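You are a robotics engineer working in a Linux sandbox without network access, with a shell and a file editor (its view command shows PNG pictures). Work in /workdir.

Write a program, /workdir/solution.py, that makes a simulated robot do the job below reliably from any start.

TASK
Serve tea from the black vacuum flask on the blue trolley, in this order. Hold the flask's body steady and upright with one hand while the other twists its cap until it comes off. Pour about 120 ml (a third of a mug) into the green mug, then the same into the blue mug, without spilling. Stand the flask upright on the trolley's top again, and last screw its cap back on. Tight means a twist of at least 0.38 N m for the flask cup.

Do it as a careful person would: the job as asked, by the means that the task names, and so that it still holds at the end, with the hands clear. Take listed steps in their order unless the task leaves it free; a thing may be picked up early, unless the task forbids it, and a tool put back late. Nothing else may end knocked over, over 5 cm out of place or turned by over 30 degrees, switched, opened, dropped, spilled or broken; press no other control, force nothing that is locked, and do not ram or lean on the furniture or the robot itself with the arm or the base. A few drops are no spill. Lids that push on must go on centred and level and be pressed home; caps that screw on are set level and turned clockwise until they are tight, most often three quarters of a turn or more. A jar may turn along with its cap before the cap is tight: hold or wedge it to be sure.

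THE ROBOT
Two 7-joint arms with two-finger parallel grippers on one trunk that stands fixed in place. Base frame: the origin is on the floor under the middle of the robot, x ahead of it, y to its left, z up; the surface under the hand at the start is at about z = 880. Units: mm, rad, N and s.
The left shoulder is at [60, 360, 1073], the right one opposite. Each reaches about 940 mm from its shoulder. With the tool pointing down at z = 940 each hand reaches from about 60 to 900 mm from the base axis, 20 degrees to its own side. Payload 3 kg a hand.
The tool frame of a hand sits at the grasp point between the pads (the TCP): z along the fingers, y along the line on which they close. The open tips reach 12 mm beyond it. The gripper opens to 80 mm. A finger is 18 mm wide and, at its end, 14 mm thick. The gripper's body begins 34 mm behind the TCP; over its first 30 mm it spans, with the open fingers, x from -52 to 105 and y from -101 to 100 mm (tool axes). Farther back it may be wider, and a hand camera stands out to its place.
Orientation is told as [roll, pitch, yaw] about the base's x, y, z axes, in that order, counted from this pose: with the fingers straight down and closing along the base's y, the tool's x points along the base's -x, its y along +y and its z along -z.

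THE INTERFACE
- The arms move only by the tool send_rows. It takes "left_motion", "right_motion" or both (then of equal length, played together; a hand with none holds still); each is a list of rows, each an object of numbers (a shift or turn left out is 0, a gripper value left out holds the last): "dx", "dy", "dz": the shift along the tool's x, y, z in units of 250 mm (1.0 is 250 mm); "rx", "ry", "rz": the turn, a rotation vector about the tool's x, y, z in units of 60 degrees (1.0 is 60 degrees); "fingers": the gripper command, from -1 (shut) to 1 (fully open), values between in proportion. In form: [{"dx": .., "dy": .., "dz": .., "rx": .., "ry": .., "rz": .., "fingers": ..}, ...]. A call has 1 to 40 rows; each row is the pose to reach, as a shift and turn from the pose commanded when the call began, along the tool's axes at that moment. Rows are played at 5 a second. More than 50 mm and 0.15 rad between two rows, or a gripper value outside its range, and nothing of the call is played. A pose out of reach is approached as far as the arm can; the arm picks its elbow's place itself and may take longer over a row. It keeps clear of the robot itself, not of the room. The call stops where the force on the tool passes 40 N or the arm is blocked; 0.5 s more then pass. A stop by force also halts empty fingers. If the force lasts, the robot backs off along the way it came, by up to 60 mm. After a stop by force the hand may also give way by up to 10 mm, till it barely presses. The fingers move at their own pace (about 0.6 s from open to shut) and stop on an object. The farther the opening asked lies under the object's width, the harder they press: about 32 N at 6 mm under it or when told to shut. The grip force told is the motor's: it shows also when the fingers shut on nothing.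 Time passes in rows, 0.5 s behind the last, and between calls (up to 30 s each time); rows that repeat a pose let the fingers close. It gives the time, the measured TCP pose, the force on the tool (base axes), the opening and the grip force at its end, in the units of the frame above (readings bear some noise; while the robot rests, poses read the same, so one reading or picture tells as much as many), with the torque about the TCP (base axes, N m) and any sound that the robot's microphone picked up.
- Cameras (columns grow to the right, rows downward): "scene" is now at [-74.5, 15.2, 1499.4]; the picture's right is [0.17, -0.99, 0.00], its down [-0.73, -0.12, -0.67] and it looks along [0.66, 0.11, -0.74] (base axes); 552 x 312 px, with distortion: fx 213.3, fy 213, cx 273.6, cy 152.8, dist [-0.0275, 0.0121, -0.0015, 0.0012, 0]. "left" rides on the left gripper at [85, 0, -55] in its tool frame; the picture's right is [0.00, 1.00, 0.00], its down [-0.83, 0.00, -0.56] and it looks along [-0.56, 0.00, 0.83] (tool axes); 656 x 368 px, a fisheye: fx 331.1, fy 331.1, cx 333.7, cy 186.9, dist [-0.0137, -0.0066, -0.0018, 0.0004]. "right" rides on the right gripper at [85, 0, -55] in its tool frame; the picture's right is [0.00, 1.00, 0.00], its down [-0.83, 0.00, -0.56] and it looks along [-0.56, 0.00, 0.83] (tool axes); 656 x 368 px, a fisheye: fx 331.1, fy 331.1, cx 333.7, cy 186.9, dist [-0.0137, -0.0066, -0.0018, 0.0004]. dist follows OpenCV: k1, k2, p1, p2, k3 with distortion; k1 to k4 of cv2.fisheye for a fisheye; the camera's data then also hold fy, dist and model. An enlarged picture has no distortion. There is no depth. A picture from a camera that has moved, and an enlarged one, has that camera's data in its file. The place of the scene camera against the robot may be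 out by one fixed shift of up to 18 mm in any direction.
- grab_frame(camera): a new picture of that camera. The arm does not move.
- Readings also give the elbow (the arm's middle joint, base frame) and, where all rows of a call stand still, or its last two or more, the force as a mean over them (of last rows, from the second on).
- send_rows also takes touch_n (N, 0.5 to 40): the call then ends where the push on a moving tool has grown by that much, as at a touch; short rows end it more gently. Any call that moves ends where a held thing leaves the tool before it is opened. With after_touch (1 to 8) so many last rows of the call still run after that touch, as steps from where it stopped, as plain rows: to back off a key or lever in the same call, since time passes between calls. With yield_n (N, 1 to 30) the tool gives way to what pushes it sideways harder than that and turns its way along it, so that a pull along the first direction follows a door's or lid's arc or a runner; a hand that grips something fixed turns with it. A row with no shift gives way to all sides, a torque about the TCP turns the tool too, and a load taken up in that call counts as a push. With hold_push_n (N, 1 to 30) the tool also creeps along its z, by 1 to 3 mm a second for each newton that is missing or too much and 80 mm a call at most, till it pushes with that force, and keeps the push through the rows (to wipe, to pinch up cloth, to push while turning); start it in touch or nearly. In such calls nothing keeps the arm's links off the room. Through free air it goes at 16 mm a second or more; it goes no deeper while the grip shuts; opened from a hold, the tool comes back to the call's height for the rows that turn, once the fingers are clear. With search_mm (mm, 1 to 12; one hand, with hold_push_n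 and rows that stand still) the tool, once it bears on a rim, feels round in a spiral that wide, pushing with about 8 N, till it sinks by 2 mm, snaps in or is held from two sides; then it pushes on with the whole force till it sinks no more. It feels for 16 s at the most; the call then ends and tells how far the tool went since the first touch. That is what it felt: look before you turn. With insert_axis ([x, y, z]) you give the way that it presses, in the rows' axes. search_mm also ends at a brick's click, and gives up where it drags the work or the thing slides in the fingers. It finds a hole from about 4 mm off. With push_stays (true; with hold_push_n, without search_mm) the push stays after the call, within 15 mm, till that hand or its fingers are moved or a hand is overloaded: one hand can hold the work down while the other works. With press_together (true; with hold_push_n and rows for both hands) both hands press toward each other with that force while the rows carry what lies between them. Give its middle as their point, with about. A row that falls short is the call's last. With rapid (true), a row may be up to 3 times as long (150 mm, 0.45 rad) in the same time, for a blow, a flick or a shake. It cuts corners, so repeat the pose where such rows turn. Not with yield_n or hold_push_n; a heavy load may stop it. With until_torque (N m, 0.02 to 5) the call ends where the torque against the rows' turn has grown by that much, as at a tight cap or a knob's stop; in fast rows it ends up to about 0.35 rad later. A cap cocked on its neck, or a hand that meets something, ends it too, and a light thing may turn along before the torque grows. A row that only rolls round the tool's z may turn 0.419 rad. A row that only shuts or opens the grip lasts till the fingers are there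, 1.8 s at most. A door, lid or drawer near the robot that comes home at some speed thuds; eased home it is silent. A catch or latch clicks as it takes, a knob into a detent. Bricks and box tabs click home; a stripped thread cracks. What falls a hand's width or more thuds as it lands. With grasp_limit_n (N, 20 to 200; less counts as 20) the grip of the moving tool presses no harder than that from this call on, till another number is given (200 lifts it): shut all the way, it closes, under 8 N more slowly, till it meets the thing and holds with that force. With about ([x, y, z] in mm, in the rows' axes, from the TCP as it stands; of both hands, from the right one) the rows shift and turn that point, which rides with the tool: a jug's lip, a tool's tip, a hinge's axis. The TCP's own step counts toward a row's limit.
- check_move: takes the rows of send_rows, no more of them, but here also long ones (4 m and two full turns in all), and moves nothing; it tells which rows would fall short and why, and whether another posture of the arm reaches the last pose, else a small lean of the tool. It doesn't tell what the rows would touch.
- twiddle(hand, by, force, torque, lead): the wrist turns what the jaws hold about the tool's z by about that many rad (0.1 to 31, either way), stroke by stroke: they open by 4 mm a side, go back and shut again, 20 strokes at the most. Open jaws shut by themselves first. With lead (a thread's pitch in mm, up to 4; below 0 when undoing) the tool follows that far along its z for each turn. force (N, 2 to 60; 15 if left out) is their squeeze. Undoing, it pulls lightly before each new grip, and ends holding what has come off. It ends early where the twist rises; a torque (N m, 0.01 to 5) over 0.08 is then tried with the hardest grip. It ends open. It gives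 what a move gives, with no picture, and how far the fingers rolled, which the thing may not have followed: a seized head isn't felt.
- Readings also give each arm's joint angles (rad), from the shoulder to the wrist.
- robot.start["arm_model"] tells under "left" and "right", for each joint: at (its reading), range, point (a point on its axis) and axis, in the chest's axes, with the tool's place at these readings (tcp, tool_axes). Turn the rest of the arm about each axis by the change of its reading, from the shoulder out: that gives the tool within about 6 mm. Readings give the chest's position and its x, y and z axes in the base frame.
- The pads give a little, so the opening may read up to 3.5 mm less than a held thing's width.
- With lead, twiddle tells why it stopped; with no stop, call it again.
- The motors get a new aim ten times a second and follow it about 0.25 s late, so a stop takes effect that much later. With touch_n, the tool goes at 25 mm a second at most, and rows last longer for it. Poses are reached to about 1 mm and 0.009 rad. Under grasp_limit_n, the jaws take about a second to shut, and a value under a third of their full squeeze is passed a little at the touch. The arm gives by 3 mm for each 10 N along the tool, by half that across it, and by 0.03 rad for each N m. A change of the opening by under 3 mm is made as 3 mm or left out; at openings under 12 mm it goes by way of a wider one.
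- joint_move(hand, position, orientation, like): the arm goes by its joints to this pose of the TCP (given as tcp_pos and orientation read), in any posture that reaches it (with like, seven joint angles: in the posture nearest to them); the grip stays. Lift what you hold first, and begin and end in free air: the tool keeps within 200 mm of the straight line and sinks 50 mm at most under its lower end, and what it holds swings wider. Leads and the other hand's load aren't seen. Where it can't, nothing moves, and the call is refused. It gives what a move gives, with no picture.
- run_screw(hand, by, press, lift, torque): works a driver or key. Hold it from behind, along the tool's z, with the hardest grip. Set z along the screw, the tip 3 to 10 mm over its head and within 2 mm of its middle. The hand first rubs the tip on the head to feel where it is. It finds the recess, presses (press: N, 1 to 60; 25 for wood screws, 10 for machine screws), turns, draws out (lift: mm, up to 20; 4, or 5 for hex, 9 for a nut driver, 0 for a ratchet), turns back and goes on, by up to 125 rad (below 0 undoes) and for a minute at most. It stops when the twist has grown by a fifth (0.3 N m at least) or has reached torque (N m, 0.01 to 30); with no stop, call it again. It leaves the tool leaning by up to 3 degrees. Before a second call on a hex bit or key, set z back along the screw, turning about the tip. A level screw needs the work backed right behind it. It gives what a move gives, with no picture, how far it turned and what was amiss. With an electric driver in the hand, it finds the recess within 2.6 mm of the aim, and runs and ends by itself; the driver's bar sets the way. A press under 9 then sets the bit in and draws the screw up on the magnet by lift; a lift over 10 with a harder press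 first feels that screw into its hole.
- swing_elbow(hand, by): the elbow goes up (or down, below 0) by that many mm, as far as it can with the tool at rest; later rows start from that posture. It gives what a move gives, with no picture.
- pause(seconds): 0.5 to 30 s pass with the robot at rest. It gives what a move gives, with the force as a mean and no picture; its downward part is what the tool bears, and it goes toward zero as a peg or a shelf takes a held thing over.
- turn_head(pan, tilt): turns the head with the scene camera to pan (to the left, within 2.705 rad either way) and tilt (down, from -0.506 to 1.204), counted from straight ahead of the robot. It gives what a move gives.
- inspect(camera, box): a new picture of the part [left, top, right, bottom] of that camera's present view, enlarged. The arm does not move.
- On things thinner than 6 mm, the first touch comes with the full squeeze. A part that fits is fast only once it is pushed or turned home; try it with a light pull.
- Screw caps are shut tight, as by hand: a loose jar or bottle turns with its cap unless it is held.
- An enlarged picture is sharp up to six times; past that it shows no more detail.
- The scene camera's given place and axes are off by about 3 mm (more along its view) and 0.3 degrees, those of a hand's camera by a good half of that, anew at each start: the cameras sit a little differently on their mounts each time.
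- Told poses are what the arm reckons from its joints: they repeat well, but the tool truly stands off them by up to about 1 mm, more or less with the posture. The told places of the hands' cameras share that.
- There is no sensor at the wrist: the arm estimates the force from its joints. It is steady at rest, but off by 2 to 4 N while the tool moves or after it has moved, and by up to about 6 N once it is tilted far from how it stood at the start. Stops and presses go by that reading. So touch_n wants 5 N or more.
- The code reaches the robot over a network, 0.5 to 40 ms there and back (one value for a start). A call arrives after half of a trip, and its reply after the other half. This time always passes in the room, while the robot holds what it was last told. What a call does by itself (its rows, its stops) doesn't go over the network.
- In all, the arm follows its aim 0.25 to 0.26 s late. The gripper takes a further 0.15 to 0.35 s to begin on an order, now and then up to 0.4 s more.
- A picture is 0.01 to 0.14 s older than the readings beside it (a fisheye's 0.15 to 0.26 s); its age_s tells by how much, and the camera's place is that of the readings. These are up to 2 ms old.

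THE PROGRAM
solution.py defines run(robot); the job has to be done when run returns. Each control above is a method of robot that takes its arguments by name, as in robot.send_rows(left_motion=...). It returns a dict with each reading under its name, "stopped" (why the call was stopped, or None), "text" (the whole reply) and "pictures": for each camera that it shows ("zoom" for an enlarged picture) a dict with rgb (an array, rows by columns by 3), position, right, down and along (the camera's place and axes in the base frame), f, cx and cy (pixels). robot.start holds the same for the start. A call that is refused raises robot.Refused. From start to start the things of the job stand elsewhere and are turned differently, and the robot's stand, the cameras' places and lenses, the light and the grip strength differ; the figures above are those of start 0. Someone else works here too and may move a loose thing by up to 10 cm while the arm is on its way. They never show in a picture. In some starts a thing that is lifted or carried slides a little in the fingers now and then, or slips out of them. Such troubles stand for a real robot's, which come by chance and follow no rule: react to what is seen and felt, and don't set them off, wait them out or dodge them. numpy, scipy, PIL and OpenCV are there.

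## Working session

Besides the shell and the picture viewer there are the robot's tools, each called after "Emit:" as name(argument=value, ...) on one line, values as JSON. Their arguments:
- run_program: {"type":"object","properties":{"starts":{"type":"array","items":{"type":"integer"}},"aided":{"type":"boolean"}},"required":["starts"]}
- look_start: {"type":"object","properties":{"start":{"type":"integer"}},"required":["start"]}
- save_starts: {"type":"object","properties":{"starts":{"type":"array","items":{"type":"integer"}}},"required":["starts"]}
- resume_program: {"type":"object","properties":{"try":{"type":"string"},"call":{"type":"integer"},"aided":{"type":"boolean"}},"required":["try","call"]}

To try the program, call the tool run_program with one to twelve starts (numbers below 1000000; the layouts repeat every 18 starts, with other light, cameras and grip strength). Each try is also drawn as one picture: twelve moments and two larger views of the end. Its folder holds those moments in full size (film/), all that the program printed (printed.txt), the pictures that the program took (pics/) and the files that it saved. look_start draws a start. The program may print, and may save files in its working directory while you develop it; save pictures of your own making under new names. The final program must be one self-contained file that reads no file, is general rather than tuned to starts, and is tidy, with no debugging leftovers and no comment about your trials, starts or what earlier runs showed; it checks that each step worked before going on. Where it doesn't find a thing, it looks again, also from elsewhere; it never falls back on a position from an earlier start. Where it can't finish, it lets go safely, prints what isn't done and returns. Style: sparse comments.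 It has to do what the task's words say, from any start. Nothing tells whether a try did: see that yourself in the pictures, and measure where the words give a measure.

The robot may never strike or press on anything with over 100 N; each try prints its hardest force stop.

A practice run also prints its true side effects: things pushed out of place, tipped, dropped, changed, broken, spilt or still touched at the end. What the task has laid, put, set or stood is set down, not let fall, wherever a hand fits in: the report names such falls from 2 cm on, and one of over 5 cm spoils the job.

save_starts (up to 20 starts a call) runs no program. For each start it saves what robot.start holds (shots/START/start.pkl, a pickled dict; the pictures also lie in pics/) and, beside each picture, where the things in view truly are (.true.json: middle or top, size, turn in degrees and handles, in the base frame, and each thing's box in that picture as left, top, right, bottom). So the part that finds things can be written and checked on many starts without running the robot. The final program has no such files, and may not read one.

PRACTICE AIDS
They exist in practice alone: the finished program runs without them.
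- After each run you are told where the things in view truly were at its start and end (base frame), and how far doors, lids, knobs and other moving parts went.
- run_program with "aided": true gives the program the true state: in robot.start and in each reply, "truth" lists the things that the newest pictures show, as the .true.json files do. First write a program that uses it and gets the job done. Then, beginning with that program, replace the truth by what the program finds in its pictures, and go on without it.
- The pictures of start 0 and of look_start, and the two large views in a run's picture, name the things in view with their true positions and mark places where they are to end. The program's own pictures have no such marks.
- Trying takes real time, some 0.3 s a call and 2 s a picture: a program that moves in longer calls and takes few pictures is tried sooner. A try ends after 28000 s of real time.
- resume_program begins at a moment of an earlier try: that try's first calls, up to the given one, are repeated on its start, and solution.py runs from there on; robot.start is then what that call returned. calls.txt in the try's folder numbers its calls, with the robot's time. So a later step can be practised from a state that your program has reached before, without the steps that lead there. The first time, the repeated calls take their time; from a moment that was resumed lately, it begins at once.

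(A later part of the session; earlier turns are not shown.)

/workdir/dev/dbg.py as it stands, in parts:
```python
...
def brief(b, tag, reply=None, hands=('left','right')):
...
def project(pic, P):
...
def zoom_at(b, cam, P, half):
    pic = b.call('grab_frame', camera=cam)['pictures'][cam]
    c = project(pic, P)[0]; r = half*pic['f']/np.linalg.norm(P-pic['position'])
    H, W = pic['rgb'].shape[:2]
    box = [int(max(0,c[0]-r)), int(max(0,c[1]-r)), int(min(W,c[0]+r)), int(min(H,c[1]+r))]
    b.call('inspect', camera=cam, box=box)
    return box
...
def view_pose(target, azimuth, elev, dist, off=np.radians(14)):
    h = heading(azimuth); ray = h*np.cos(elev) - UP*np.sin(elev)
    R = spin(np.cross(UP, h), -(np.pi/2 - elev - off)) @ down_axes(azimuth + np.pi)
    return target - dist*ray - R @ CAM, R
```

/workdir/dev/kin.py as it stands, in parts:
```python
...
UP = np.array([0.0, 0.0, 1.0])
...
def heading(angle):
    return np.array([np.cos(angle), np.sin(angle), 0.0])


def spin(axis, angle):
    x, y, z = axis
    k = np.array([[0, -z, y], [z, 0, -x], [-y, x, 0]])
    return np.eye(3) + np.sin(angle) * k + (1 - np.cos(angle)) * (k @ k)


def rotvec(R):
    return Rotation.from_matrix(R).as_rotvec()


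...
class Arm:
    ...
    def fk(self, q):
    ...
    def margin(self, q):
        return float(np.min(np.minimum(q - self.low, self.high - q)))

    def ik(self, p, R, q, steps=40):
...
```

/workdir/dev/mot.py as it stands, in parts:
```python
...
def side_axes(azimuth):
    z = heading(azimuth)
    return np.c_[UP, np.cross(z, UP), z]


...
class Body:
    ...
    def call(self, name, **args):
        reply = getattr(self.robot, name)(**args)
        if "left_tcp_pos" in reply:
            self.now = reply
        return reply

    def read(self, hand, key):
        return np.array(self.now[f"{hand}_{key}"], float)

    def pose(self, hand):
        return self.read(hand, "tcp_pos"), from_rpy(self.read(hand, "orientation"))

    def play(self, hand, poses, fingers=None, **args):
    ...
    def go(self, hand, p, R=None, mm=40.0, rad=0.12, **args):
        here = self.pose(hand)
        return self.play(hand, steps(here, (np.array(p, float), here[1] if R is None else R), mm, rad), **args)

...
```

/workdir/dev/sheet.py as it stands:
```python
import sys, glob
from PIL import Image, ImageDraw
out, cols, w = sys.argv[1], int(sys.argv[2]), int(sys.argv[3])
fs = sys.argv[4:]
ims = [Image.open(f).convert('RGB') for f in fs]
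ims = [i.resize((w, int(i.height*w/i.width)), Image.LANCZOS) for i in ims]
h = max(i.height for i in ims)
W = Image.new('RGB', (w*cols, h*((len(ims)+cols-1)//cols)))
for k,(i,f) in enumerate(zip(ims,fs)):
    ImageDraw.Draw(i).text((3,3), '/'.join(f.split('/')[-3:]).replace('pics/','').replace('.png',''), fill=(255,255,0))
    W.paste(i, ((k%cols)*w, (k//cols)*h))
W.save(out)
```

View /workdir/pics/s.png

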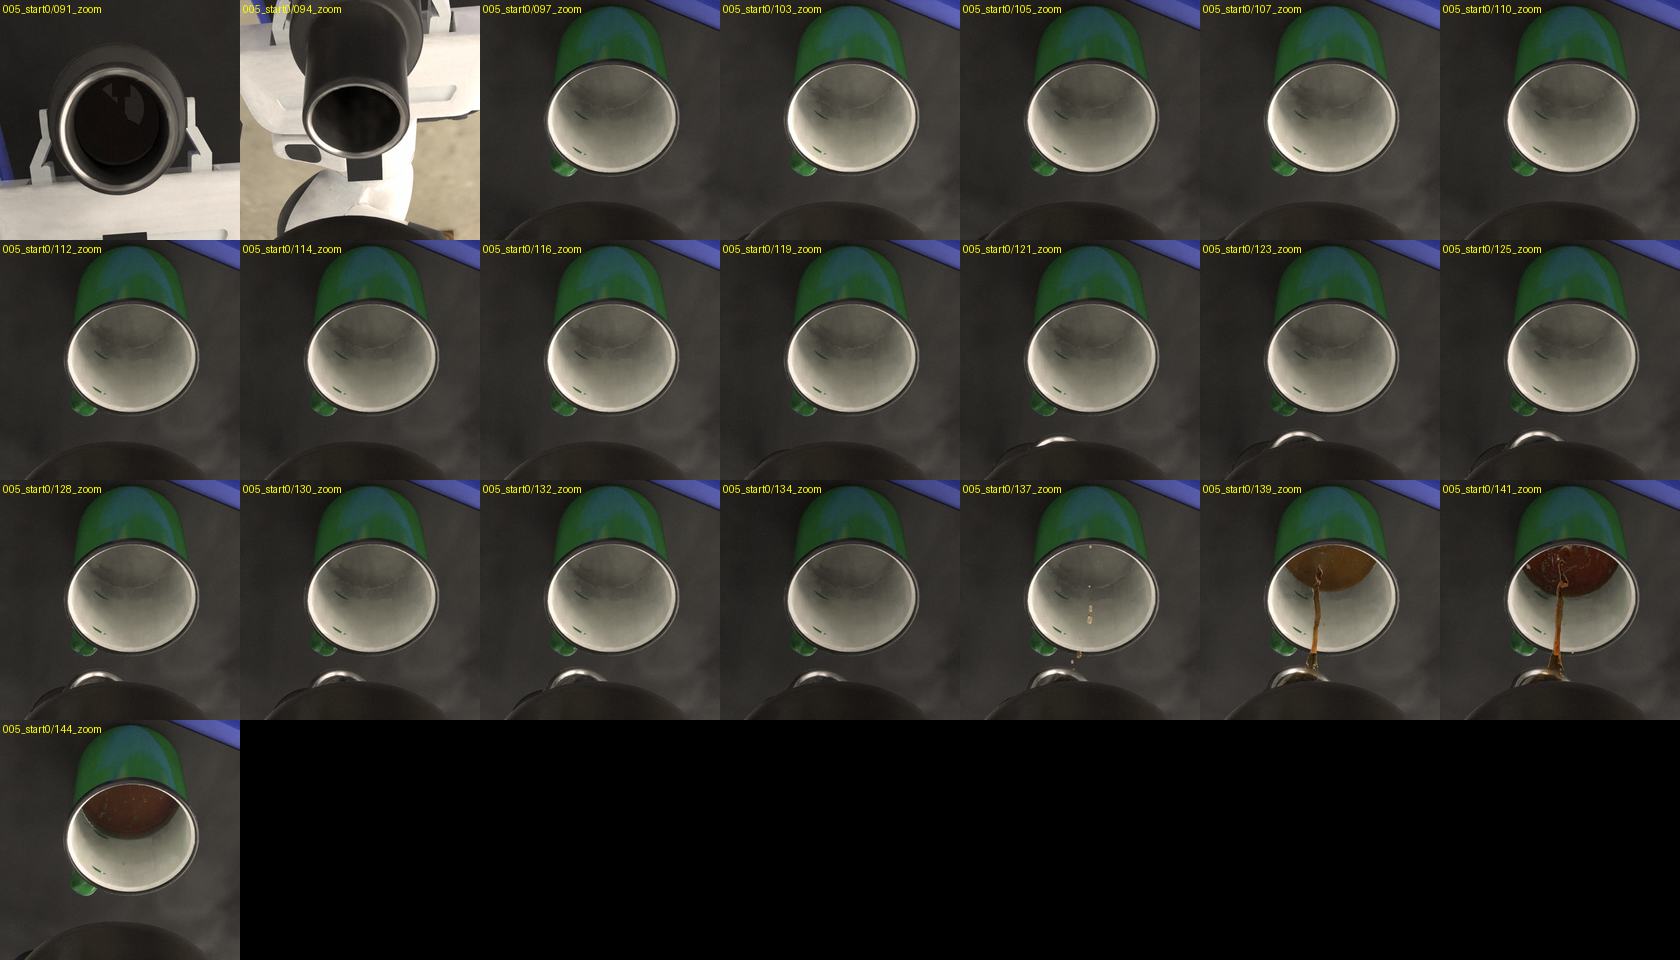

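```bash
cd /workdir; R=runs/005_start0/pics; python3 dev/sheet.py pics/s.png 2 656 $R/091_zoom.png $R/141_zoom.png $R/134_zoom.png $R/144_zoom.png; cat $R/091_zoom.json $R/144_zoom.json
```

```text
{"position": [478.6, -47.6, 1369.6], "right": [0.9862, -0.166, -0.0019], "down": [-0.1494, -0.8919, 0.4269], "along": [-0.0725, -0.4207, -0.9043], "f": 1334.8, "cx": 323.9, "cy": 854.4, "age_s": 0.215}{"position": [433.1, 305.7, 1177.8], "right": [0.9412, 0.3379, -0.0001], "down": [0.1925, -0.536, 0.822], "along": [0.2777, -0.7737, -0.5695], "f": 1067.1, "cx": 328.8, "cy": 702.3, "age_s": 0.198}
```

View /workdir/pics/s.png

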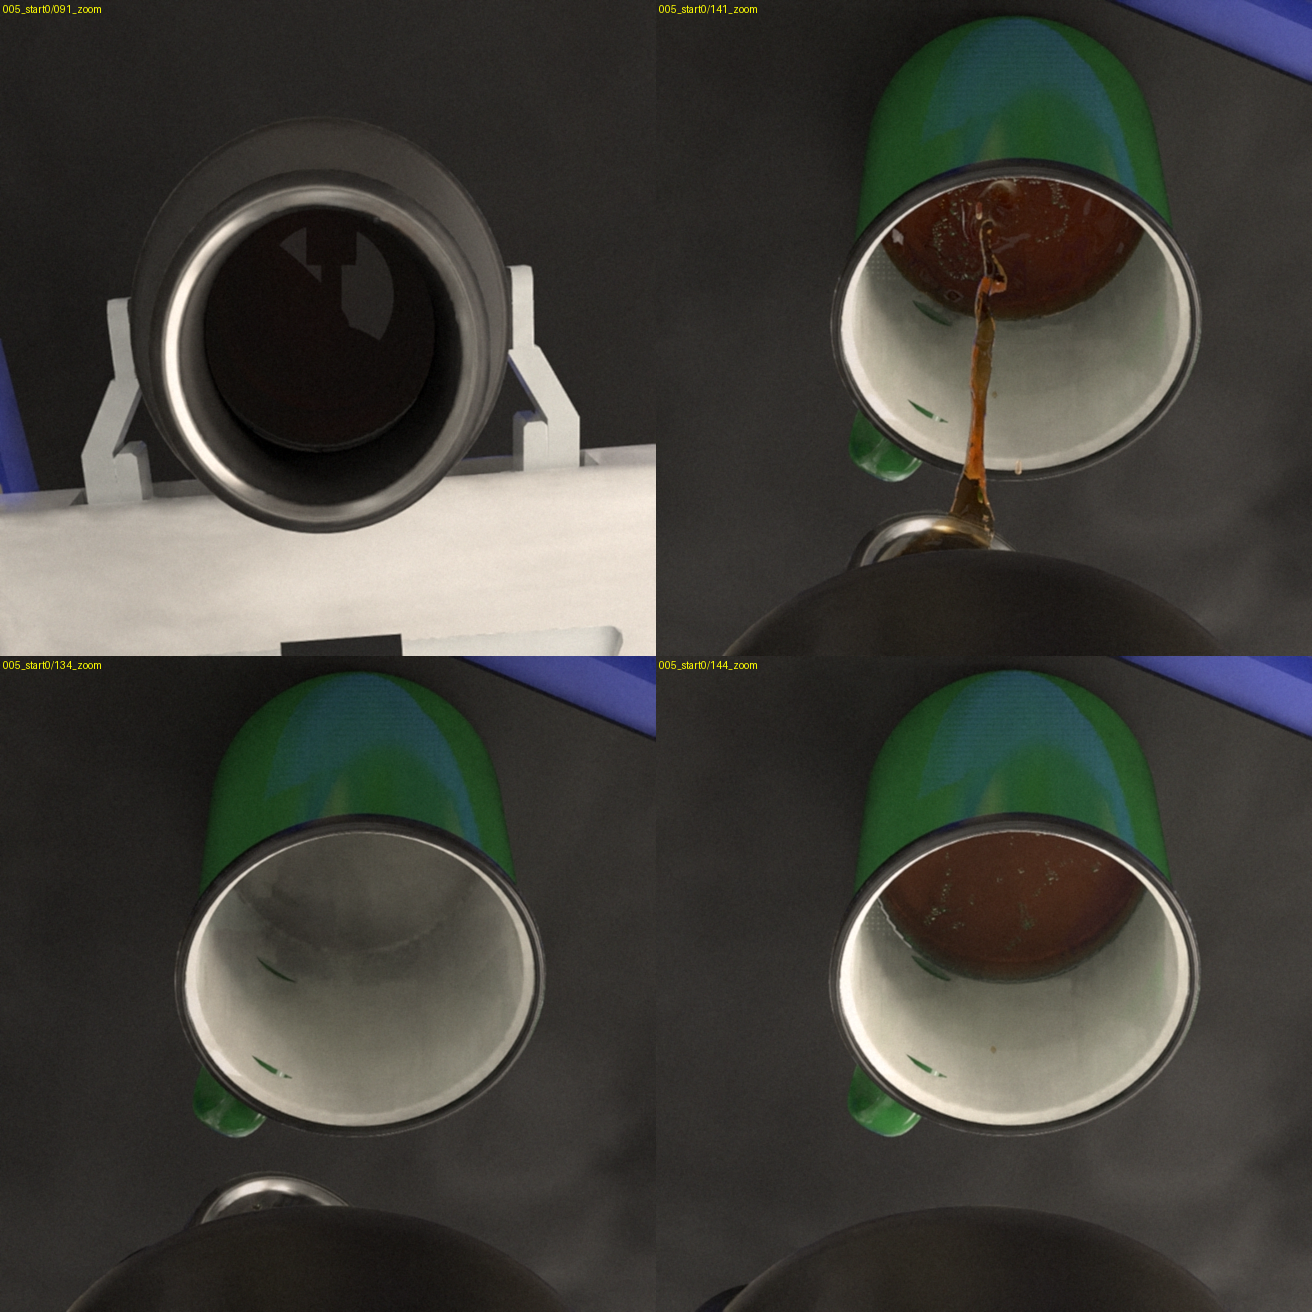

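```bash
cd /workdir/dev; cat > t2.py <<'EOF'
import pickle, json, time, sys
from kin import *
np.set_printoptions(precision=2, suppress=True, linewidth=200)
s=pickle.load(open('../shots/0/start.pkl','rb'))
A=Arm(s,'right')
def side(psi, up=1):
    z=heading(psi); x=UP*up
    return np.c_[x,np.cross(z,x),z]
def follow(q,p1,R1,n=12):
    p0,R0,_,_=A.fk(q); rv=rotvec(R1@R0.T); m=9
    for k in range(1,n+1):
        q=A.ik(p0+(p1-p0)*k/n, Rotation.from_rotvec(rv*k/n).as_matrix()@R0,q,steps=14)
        if q is None: return None,-1
        m=min(m,A.margin(q))
    return q,m
def tilted(mug,al,phi,deg,up):
    th=np.radians(deg); h=heading(al); T=spin(np.cross(UP,h),th); R=T@side(al+phi,up)
    lip=np.array([*mug,0.])-h*(15+max(0,55-deg)*2.5); lip[2]=max(985,900+238*np.cos(th)+10*np.sin(th))
    return lip-T@h*26-R@np.array([up*118,0,5.5]),R
seeds={1:np.array([0.15,0.17,0.08,2.49,1.77,1.45,0.47]),-1:np.array([0.15,0.17,0.08,2.49,1.77,1.45,0.47-np.pi])}
for mug in [(876,93),(799,168),(719,205),(746,-16),(655,-189),(512,-194),(492,143),(333,-23),(371,120),(509,17)]:
  for up in (1,-1):
    print(mug,'up',up)
    for phi in (-40,0,40,70):
      row=[]
      for al in range(-20,181,20):
        q,m=follow(seeds[up],*tilted(mug,np.radians(al),np.radians(phi),0,up),n=6); lo=9
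        for d in range(10,101,10):
            if q is None: break
            q,m1=follow(q,*tilted(mug,np.radians(al),np.radians(phi),d,up),n=1); m=min(m,m1); 
        row.append('  .  ' if q is None else '%5.2f'%m)
      print('   phi %4d'%phi,' '.join(row))
EOF
echo "            -20     0    20    40    60    80   100   120   140   160   180"; time python3 t2.py
```

```text
            -20     0    20    40    60    80   100   120   140   160   180
(876, 93) up 1
   phi  -40   .     .     .     .     .    0.06  0.47   .     .     .     .  
   phi    0   .     .     .     .     .     .     .     .     .     .     .  
   phi   40   .     .     .     .     .     .     .     .     .     .     .  
   phi   70   .     .     .     .     .     .     .     .     .     .     .  
(876, 93) up -1
   phi  -40   .     .     .     .     .    0.37  0.55   .     .     .     .  
   phi    0   .     .     .     .     .     .     .     .     .     .     .  
   phi   40   .     .     .     .     .     .     .     .     .     .     .  
   phi   70  0.12  0.65   .     .     .     .     .     .     .     .     .  
(799, 168) up 1
   phi  -40   .     .     .     .     .     .    0.37   .     .     .     .  
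   phi    0   .     .     .     .     .     .     .     .     .     .     .  
   phi   40   .     .     .     .     .     .     .     .     .     .     .  
   phi   70   .     .     .     .     .     .     .     .     .     .     .  
(799, 168) up -1
   phi  -40   .     .     .     .     .     .    0.68   .     .     .     .  
   phi    0   .     .     .     .     .     .     .     .     .     .     .  
   phi   40   .     .    0.33   .     .     .     .     .     .     .     .  
   phi   70   .    0.51  0.65   .     .     .     .     .     .     .     .  
(719, 205) up 1
   phi  -40   .     .     .     .     .     .    0.30  0.71   .     .     .  
   phi    0   .     .     .     .     .     .     .     .     .     .     .  
   phi   40   .     .     .     .     .     .     .     .     .     .     .  
   phi   70   .     .     .     .     .     .     .     .     .     .     .  
(719, 205) up -1
   phi  -40   .     .     .     .     .     .    0.61  0.71   .     .     .  
   phi    0   .     .     .     .     .     .     .     .     .     .     .  
   phi   40   .     .    0.14  0.60   .     .     .     .     .     .     .  
   phi   70   .    0.33  0.61  0.65   .     .     .     .     .     .     .  
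(746, -16) up 1
   phi  -40   .     .     .     .     .     .    0.63  0.70   .     .     .  
   phi    0   .     .     .     .     .    0.10  0.51   .     .     .     .  
   phi   40   .     .     .     .     .     .     .     .     .     .     .  
   phi   70   .     .     .     .     .     .     .     .     .     .     .  
(746, -16) up -1
   phi  -40   .     .     .     .     .    0.41  0.63  0.70   .     .     .  
   phi    0   .     .     .    0.20  0.57  0.63  0.70   .     .     .     .  
   phi   40   .     .    0.54  0.59   .     .     .     .     .     .     .  
   phi   70  0.06  0.56  0.59  0.64   .     .     .     .     .     .     .  
(655, -189) up 1
   phi  -40   .     .     .     .     .     .    0.55  0.64  0.57   .     .  
   phi    0   .     .     .     .     .    0.14  0.57   .     .     .     .  
   phi   40   .     .     .     .    0.02  0.36   .     .     .     .     .  
   phi   70   .     .     .     .    0.00   .     .     .     .     .     .  
(655, -189) up -1
   phi  -40   .     .     .     .     .     .    0.55  0.64  0.42   .     .  
   phi    0   .     .     .    0.21  0.49  0.57  0.64   .     .     .     .  
   phi   40   .    0.10  0.25  0.51  0.58  0.65   .     .     .     .     .  
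   phi   70  0.22  0.29  0.52  0.58  0.64   .     .     .     .     .     .  
(512, -194) up 1
   phi  -40   .     .     .     .     .    0.07  0.29  0.46  0.61  0.69   .  
   phi    0   .     .     .     .    0.06  0.18  0.42  0.64  0.48   .     .  
   phi   40   .     .     .     .     .    0.22  0.49   .     .     .     .  
   phi   70   .     .     .     .    0.06  0.34  0.41   .     .     .     .  
(512, -194) up -1
   phi  -40   .     .     .     .     .    0.04  0.28  0.46  0.30  0.12   .  
   phi    0   .     .     .     .    0.15  0.44  0.57  0.64  0.48   .     .  
   phi   40   .     .     .    0.20  0.49  0.57  0.65   .     .     .     .  
   phi   70   .     .    0.17  0.48  0.56  0.63  0.41   .     .     .     .  
(492, 143) up 1
   phi  -40   .     .     .     .     .     .     .    0.52  0.62  0.71   .  
   phi    0   .     .     .     .     .     .     .    0.28  0.59   .     .  
   phi   40   .     .     .     .     .     .    0.05   .     .     .     .  
   phi   70   .     .     .     .     .     .     .     .     .     .     .  
(492, 143) up -1
   phi  -40   .     .     .     .     .     .     .    0.52  0.62  0.71   .  
   phi    0   .     .     .     .    0.14  0.43  0.59  0.66  0.59   .     .  
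   phi   40   .     .     .    0.25  0.47  0.59  0.66   .     .     .     .  
   phi   70   .     .    0.35  0.49  0.58  0.65   .     .     .     .     .  
(333, -23) up 1
   phi  -40   .     .     .     .     .     .     .    0.10  0.27  0.40  0.54
   phi    0   .     .     .     .     .     .    0.22  0.42  0.56  0.65  0.52
   phi   40   .     .     .     .     .     .    0.10  0.32  0.54   .     .  
   phi   70   .     .     .     .     .     .    0.12  0.35  0.44   .     .  
(333, -23) up -1
   phi  -40   .     .     .     .     .     .     .    0.10  0.27  0.35  0.15
   phi    0   .     .     .     .     .     .    0.22  0.42  0.56  0.65  0.52
   phi   40   .     .     .     .     .    0.31  0.56  0.63  0.66   .     .  
   phi   70   .     .     .     .    0.25  0.55  0.62  0.69  0.43   .     .  
(371, 120) up 1
   phi  -40   .     .     .     .     .     .     .     .    0.45  0.64  0.70
   phi    0   .     .     .     .     .     .     .    0.10  0.45  0.59   .  
   phi   40   .     .     .     .     .     .     .    0.23  0.37   .     .  
   phi   70   .     .     .     .     .     .     .    0.23   .     .     .  
(371, 120) up -1
   phi  -40   .     .     .     .     .     .     .     .    0.50  0.64  0.42
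   phi    0   .     .     .     .     .    0.06  0.42  0.59  0.66  0.59   .  
   phi   40   .     .     .     .    0.10  0.47  0.60  0.67  0.37   .     .  
   phi   70   .     .    0.07  0.14  0.44  0.58  0.65  0.57   .     .     .  
(509, 17) up 1
   phi  -40   .     .     .     .     .     .    0.03   .    0.64  0.70   .  
   phi    0   .     .     .     .     .     .    0.04  0.41  0.63   .     .  
   phi   40   .     .     .     .     .     .    0.22  0.50   .     .     .  
   phi   70   .     .     .     .     .     .    0.19   .     .     .     .  
(509, 17) up -1
   phi  -40   .     .     .     .     .     .    0.01  0.51  0.64  0.45   .  
   phi    0   .     .     .     .    0.06  0.40  0.58  0.65  0.63   .     .  
   phi   40   .     .    0.00  0.10  0.44  0.59  0.66  0.50   .     .     .  
   phi   70   .    0.13  0.16  0.42  0.58  0.64  0.56   .     .     .     .  
real	0m6.039s
user	0m6.132s
sys	0m0.044s
```

```bash
cd /workdir/dev; tail -22 ../runs/005_start0/calls.txt | tr '\n' ';'; cat > e4.py <<'EOF'

def run(robot):
    b = Body(robot)
    p, R = b.pose('right')
    b.go('right', p + np.array([0, -120, 20]))
    for mug in (np.array([492., 143, 963]), np.array([735., 83, 963])):
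        for az, el, d in ((-70, 88, 230), (-70, 70, 230), (-70, 50, 250), (-20, 50, 250), (-20, 65, 230)):
            b.go('left', *view_pose(mug - 30*UP, np.radians(az), np.radians(el), d))
            b.call('pause', seconds=0.5)
            zoom_at(b, 'left', mug - 15*UP, 58)
        p, R = b.pose('left'); b.go('left', p + 80*UP)
EOF
cat kin.py mot.py dbg.py e4.py > ../solution.py
```

```text
104 89.4 s inspect;105 90.9 s send_rows;106 90.9 s inspect;107 92.5 s send_rows;108 92.5 s inspect;109 96.8 s send_rows;110 96.8 s inspect;111 98.4 s send_rows;112 98.4 s inspect;113 100.0 s send_rows;114 100.0 s inspect;115 101.5 s send_rows;116 101.5 s inspect;117 103.1 s send_rows;118 103.1 s inspect;119 104.7 s send_rows;120 104.7 s inspect;121 106.3 s send_rows;122 106.3 s inspect;123 109.9 s send_rows;124 109.9 s inspect;125 109.9 s grab_frame;
```

Emit:
resume_program(try="005_start0", call=125)

```text
start 0: the program ran to its end; ended at 140 s after 43 calls; force stops 0; side effects: hoist flask tipped; hoist flask is still touched; hoist flask/cap is still touched; picture: runs/006_start0/film.png
truly, at the start (base frame, mm): vacuum flask middle [475.0, -66.0, 1002.0], turned -3.0 degrees; enamel mug middle [492.0, 143.0, 923.0], turned -106.0 degrees; enamel mug middle [735.0, 83.0, 923.0], turned 1.0 degrees; hoist trolley top top [650.0, -20.0, 883.0], turned 90.0 degrees; flask cup middle [475.0, -66.0, 1102.0], turned -3.0 degrees
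truly, at the end (base frame, mm): vacuum flask middle [480.0, -124.0, 1034.0], turned -2.0 degrees; enamel mug middle [492.0, 143.0, 923.0], turned -106.0 degrees; enamel mug middle [735.0, 83.0, 923.0], turned 1.0 degrees; hoist trolley top top [650.0, -20.0, 883.0], turned 90.0 degrees; flask cup middle [734.0, 84.0, 1170.0], turned 22.0 degrees
```

```bash
cd /workdir; ls runs/006_start0/pics/*_zoom.png | tail -10 | tr '\n' ' '; python3 dev/sheet.py pics/s.png 5 330 $(ls runs/006_start0/pics/*_zoom.png | tail -10)
cd dev; cat > e5.py <<'EOF'

def tilted(lip, alpha, phi, th):
    h = heading(alpha); T = spin(np.cross(UP, h), th)
    R = T @ side_axes(alpha + phi)
    return lip - T @ h * 28 - R @ np.array([130.5, 0, 5.5]), R

def run(robot):
    b = Body(robot)
    mug = np.array([492., 20, 963])
    al = np.radians(85)
    def pose(deg):
        th = np.radians(deg)
        lip = mug - 15*heading(al); lip[2] = max(985, 900 + 238*np.cos(th) + 10*np.sin(th))
        lip -= heading(al) * max(0, 55-deg) * 2.5
        return tilted(lip, al, 0, th)
    b.go('right', *pose(78), mm=6)
    for d in range(80, 90, 2):
        brief(b, f'tilt {d}', b.play('right', [pose(d)]*5), ['right'])
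    brief(b, 'back', b.play('right', [pose(d) for d in range(85, 40, -3)]), ['right'])
    b.call('inspect', camera='scene', box=[200, 100, 350, 230])
EOF
cat kin.py mot.py dbg.py e5.py > ../solution.py
```

```text
runs/006_start0/pics/152_zoom.png runs/006_start0/pics/157_zoom.png runs/006_start0/pics/161_zoom.png runs/006_start0/pics/165_zoom.png runs/006_start0/pics/170_zoom.png runs/006_start0/pics/175_zoom.png runs/006_start0/pics/180_zoom.png runs/006_start0/pics/184_zoom.png runs/006_start0/pics/188_zoom.png runs/006_start0/pics/193_zoom.png 
```

View /workdir/pics/s.png

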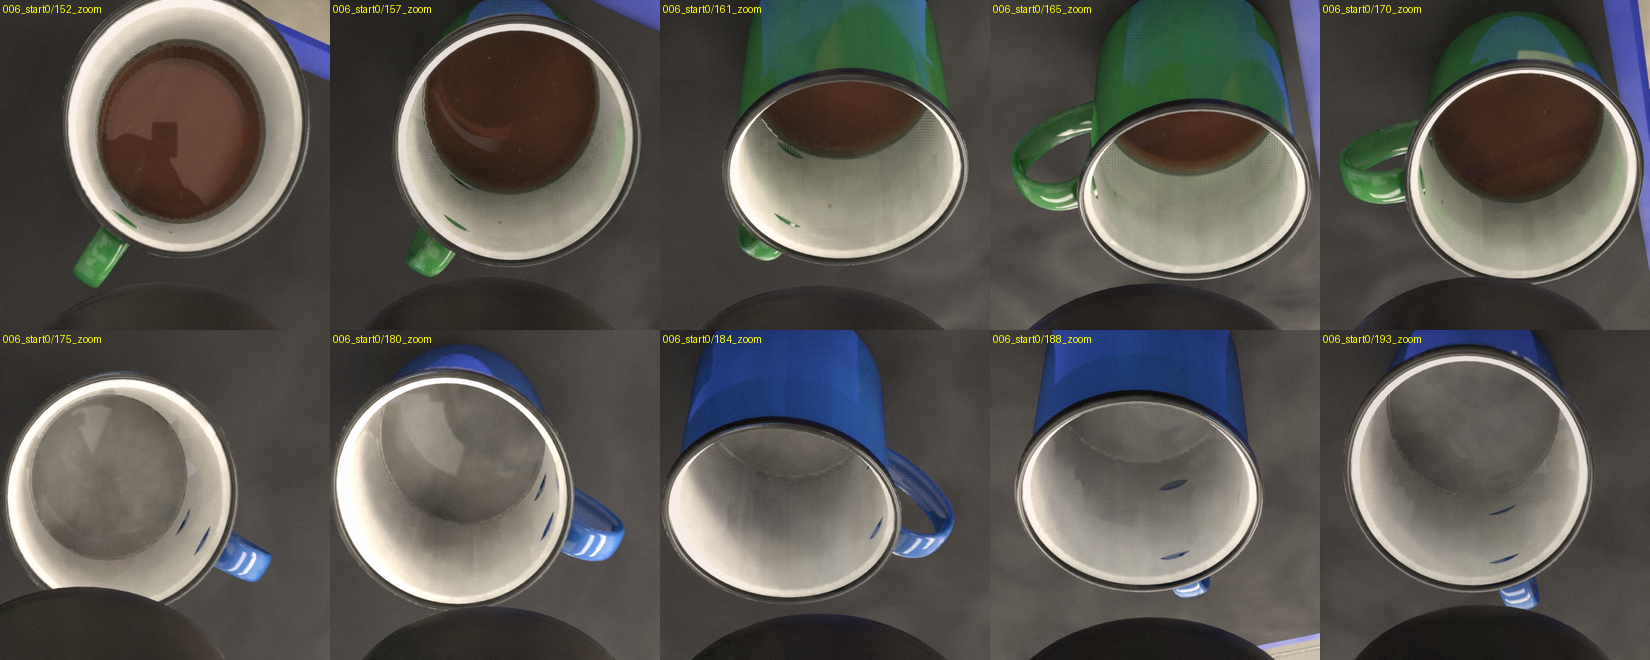

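Emit:
resume_program(try="005_start0", call=112)

```text
start 0: the program ran to its end; ended at 114 s after 8 calls; force stops 0; side effects: hoist flask tipped; spilled 68 ml or g; hoist flask is still touched; hoist flask/cap is still touched; something was spilt; picture: runs/007_start0/film.png
truly, at the start (base frame, mm): vacuum flask middle [475.0, -66.0, 1002.0], turned -3.0 degrees; enamel mug middle [492.0, 143.0, 923.0], turned -106.0 degrees; enamel mug middle [735.0, 83.0, 923.0], turned 1.0 degrees; hoist trolley top top [650.0, -20.0, 883.0], turned 90.0 degrees; flask cup middle [475.0, -66.0, 1102.0], turned -3.0 degrees
truly, at the end (base frame, mm): vacuum flask middle [480.0, -127.0, 1014.0], turned -2.0 degrees; enamel mug middle [492.0, 143.0, 923.0], turned -106.0 degrees; enamel mug middle [735.0, 83.0, 923.0], turned 1.0 degrees; hoist trolley top top [650.0, -20.0, 883.0], turned 90.0 degrees; flask cup middle [469.0, 207.0, 1146.0], turned -27.0 degrees
[tilt 80] t=104.7 
    text: right joints allow a turn about the tool's z of: [0.698, -5.411]
    right [ 478.9 -128.7  994.7] x [0.09 0.98 0.18] z [ 0.01  0.17 -0.98] F [-2.36, 1.06, -3.65] T [-0.25, -0.21, 0.1] open 72.8 31.8 q [ 2.22  0.6  -1.82  2.41  0.9   1.03  1.49]
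[tilt 82] t=106.2 
    text: right joints allow a turn about the tool's z of: [0.698, -5.411]
    right [ 479.3 -129.  1000.1] x [0.09 0.99 0.14] z [ 0.02  0.13 -0.99] F [-1.73, 2.13, -5.03] T [-0.15, -0.2, -0.01] open 72.8 31.9 q [ 2.22  0.63 -1.82  2.39  0.87  1.05  1.52]
[tilt 84] t=107.8 
    text: right joints allow a turn about the tool's z of: [0.698, -5.411]
    right [ 478.5 -127.1 1005.3] x [0.09 0.99 0.11] z [ 0.01  0.11 -0.99] F [-0.86, 2.14, -5.17] T [0.05, -0.04, 0.15] open 72.8 32.4 q [ 2.22  0.65 -1.82  2.38  0.85  1.08  1.54]
[tilt 86] t=109.3 
    text: right joints allow a turn about the tool's z of: [0.698, -5.585]
    right [ 479.  -127.3 1009.1] x [0.09 0.99 0.07] z [ 0.    0.07 -1.  ] F [0.58, 1.0, -4.17] T [-0.09, -0.04, 0.09] open 72.8 31.9 q [ 2.21  0.67 -1.81  2.35  0.81  1.11  1.57]
[tilt 88] t=110.8 
    text: right joints allow a turn about the tool's z of: [0.698, -5.585]
    right [ 479.6 -126.3 1014. ] x [0.09 1.   0.04] z [-0.    0.04 -1.  ] F [-2.16, 1.31, -5.0] T [0.18, -0.29, 0.28] open 72.8 31.7 q [ 2.2   0.68 -1.81  2.34  0.79  1.13  1.59]
[back] t=114.4 
    text: right joints allow a turn about the tool's z of: [1.047, -4.538]
    right [ 478.4 -137.6 1008.6] x [0.06 0.68 0.73] z [ 0.07  0.73 -0.68] F [-1.3, 1.6, -2.9] T [0.01, -0.11, 0.08] open 72.8 32.3 q [ 2.39  0.37 -2.14  2.55  1.39  1.08  1.  ]
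```

```bash
cd /workdir/dev; cat > util.py <<'EOF'
import json, glob, numpy as np, cv2
from PIL import Image
def load(path):
    path = path.replace('.png','').replace('.json','')
    pic = {k:(np.array(v) if isinstance(v,list) else v) for k,v in json.load(open(path+'.json')).items()}
    pic['rgb'] = np.array(Image.open(path+'.png').convert('RGB'))
    return pic
EOF
cat > t3.py <<'EOF'
from util import *
exec(open('kin.py').read()); exec(open('dbg.py').read())
from scipy.ndimage import map_coordinates, gaussian_filter
from scipy.optimize import least_squares
def samp(img, uv): return map_coordinates(img, [uv[...,1], uv[...,0]], order=1, mode='nearest')
def ring(c, r, a): return np.stack([c[0]+r*np.cos(a), c[1]+r*np.sin(a), c[2]+0*a*r],-1)
def ray(pic, uv):
    d = pic['along'] + (uv[:,:1]-pic['cx'])/pic['f']*pic['right'] + (uv[:,1:]-pic['cy'])/pic['f']*pic['down']
    return d
def onplane(pic, uv, z):
    d = ray(pic, uv); return pic['position'] + d*((z-pic['position'][2])/d[:,2])[:,None]
def edge(pic, c, rs, a, sign):
    g = gaussian_filter(pic['rgb'].astype(float).mean(2),1)
    P = ring(c, rs[None,:], a[:,None]); uv = project(pic,P.reshape(-1,3)).reshape(len(a),len(rs),2)
    d = np.gradient(samp(g,uv),axis=1)*sign; k = d.argmax(1)
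    uv = uv[np.arange(len(a)),k]; ok = (uv>3).all(1)&(uv<652).all(1)
    return uv[ok]
A = np.linspace(0,2*np.pi,120,endpoint=False)
R='../runs/006_start0/pics/'
for names, mug in (((152,157,161,165,170),(492,143)),((175,180,184,188,193),(735,83))):
    pics=[load(R+f'{n}_zoom') for n in names]
    E=[edge(p,(*mug,962),np.arange(36,44,.1),A,-1) for p in pics]
    f=lambda x: np.concatenate([np.linalg.norm(onplane(p,e,x[2])[:,:2]-x[:2],axis=1)-x[3] for p,e in zip(pics,E)])
    s=least_squares(f,[*mug,962,40],loss='cauchy',f_scale=.3); print('white rim',s.x,np.median(abs(s.fun)))
    c=s.x
    if mug[0]==492:
        E=[]
        for p in pics:
            look=np.arctan2(*(c[:2]-p['position'][:2])[::-1]); a=look+np.linspace(-.8,.8,40) if p is not pics[0] else A
            E.append(edge(p,(*c[:2],901),np.arange(34,44,.1),a,1))
        s=least_squares(f,[*mug,900,38],loss='cauchy',f_scale=.3); print('tea',s.x,np.median(abs(s.fun)))
    ims=[]
    for p in pics:
        im=p['rgb'].copy()
        for cc,r,col in ((c[:3],c[3],(255,0,0)),((*c[:2],s.x[2]),s.x[3],(0,255,255))) if mug[0]==492 else ((c[:3],c[3],(255,0,0)),((*c[:2],886),37,(0,255,255))):
            for u in project(p,ring(cc,r,A)): cv2.circle(im,(int(round(u[0])),int(round(u[1]))),1,col,-1)
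        ims.append(im)
    Image.fromarray(np.hstack([ims[0],ims[2]])).save(f'../pics/m{mug[0]}.png')
Image.fromarray(np.vstack([np.array(Image.open(f'../pics/m{k}.png')) for k in (492,735)])).save('../pics/s.png')
EOF
python3 t3.py
```

```text
white rim [491.06 143.11 962.08  39.68] 2.1180493624548262
tea [492.25 145.65 905.71  36.88] 2.213024891133056
white rim [735.43  82.68 961.59  39.4 ] 2.1789788834970913
```

View /workdir/pics/s.png

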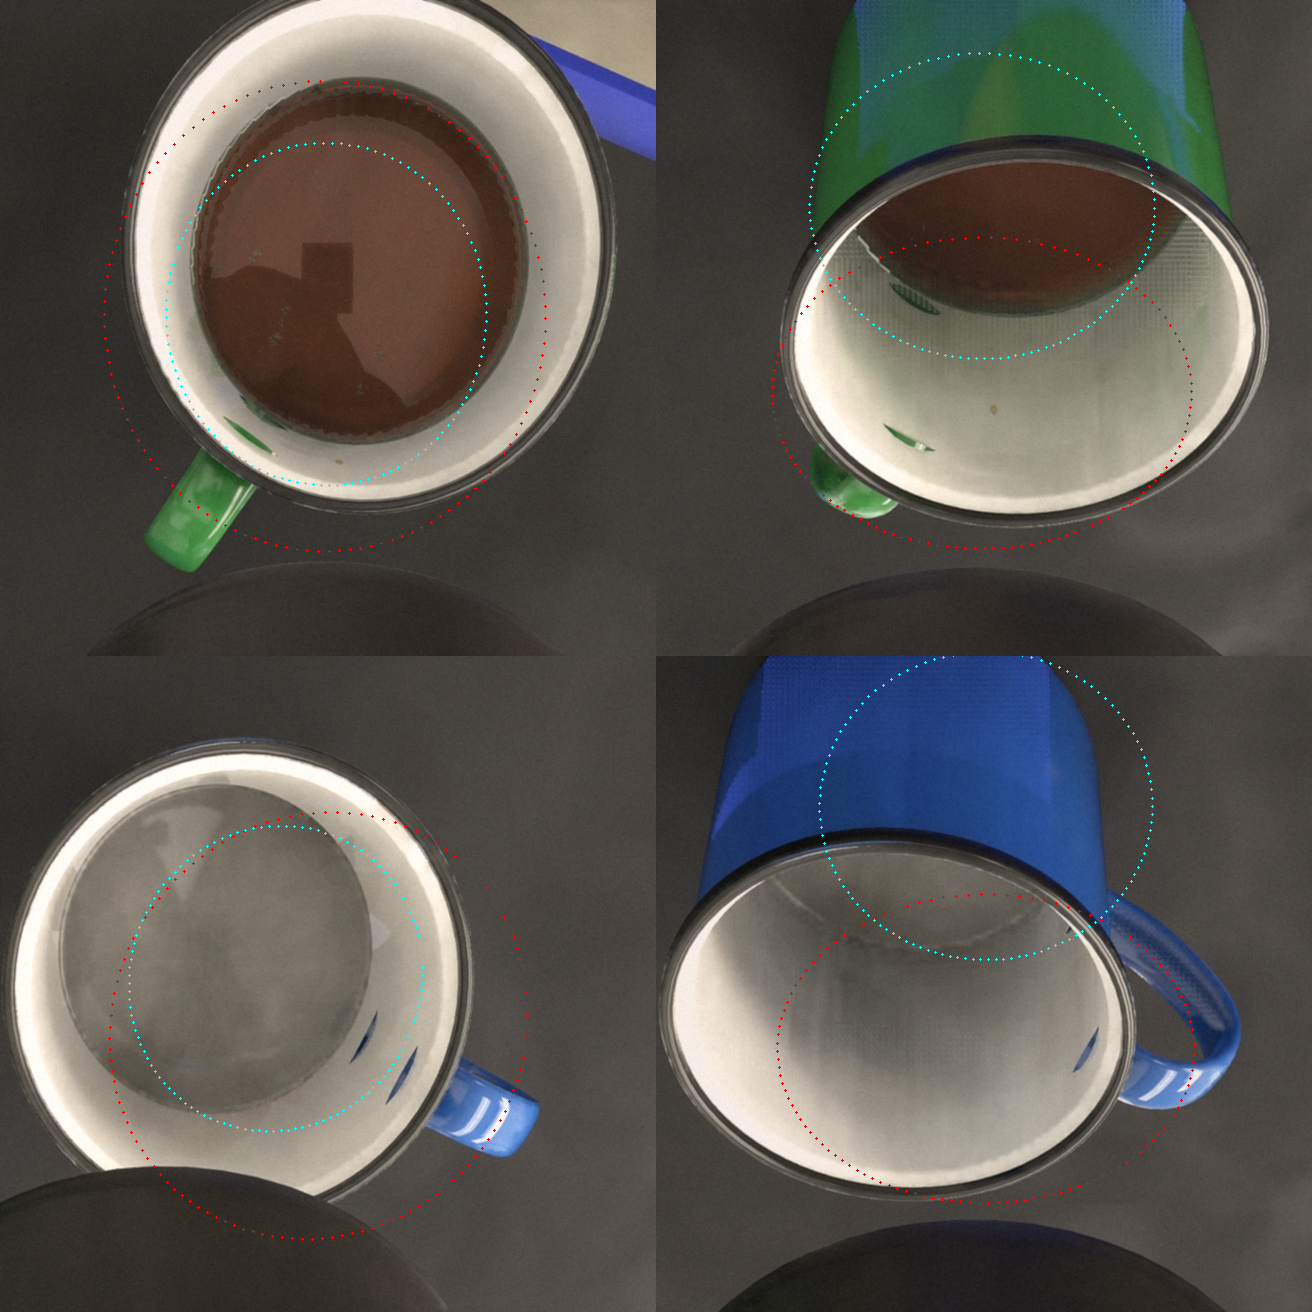

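```bash
cd /workdir/dev; sed -i 's/(492,143)),/(496,158)),/; s/(735,83))):/(719,83))):/; s/mug\[0\]==492/mug[0]==496/g; s/for k in (492,735)/for k in (496,719)/' t3.py; python3 t3.py
```

```text
white rim [494.35 156.56 961.08  41.07] 0.24174034929583144
tea [494.78 156.32 902.86  38.47] 0.2417309527171554
white rim [718.42  82.96 961.67  40.95] 0.2249355063367453
```

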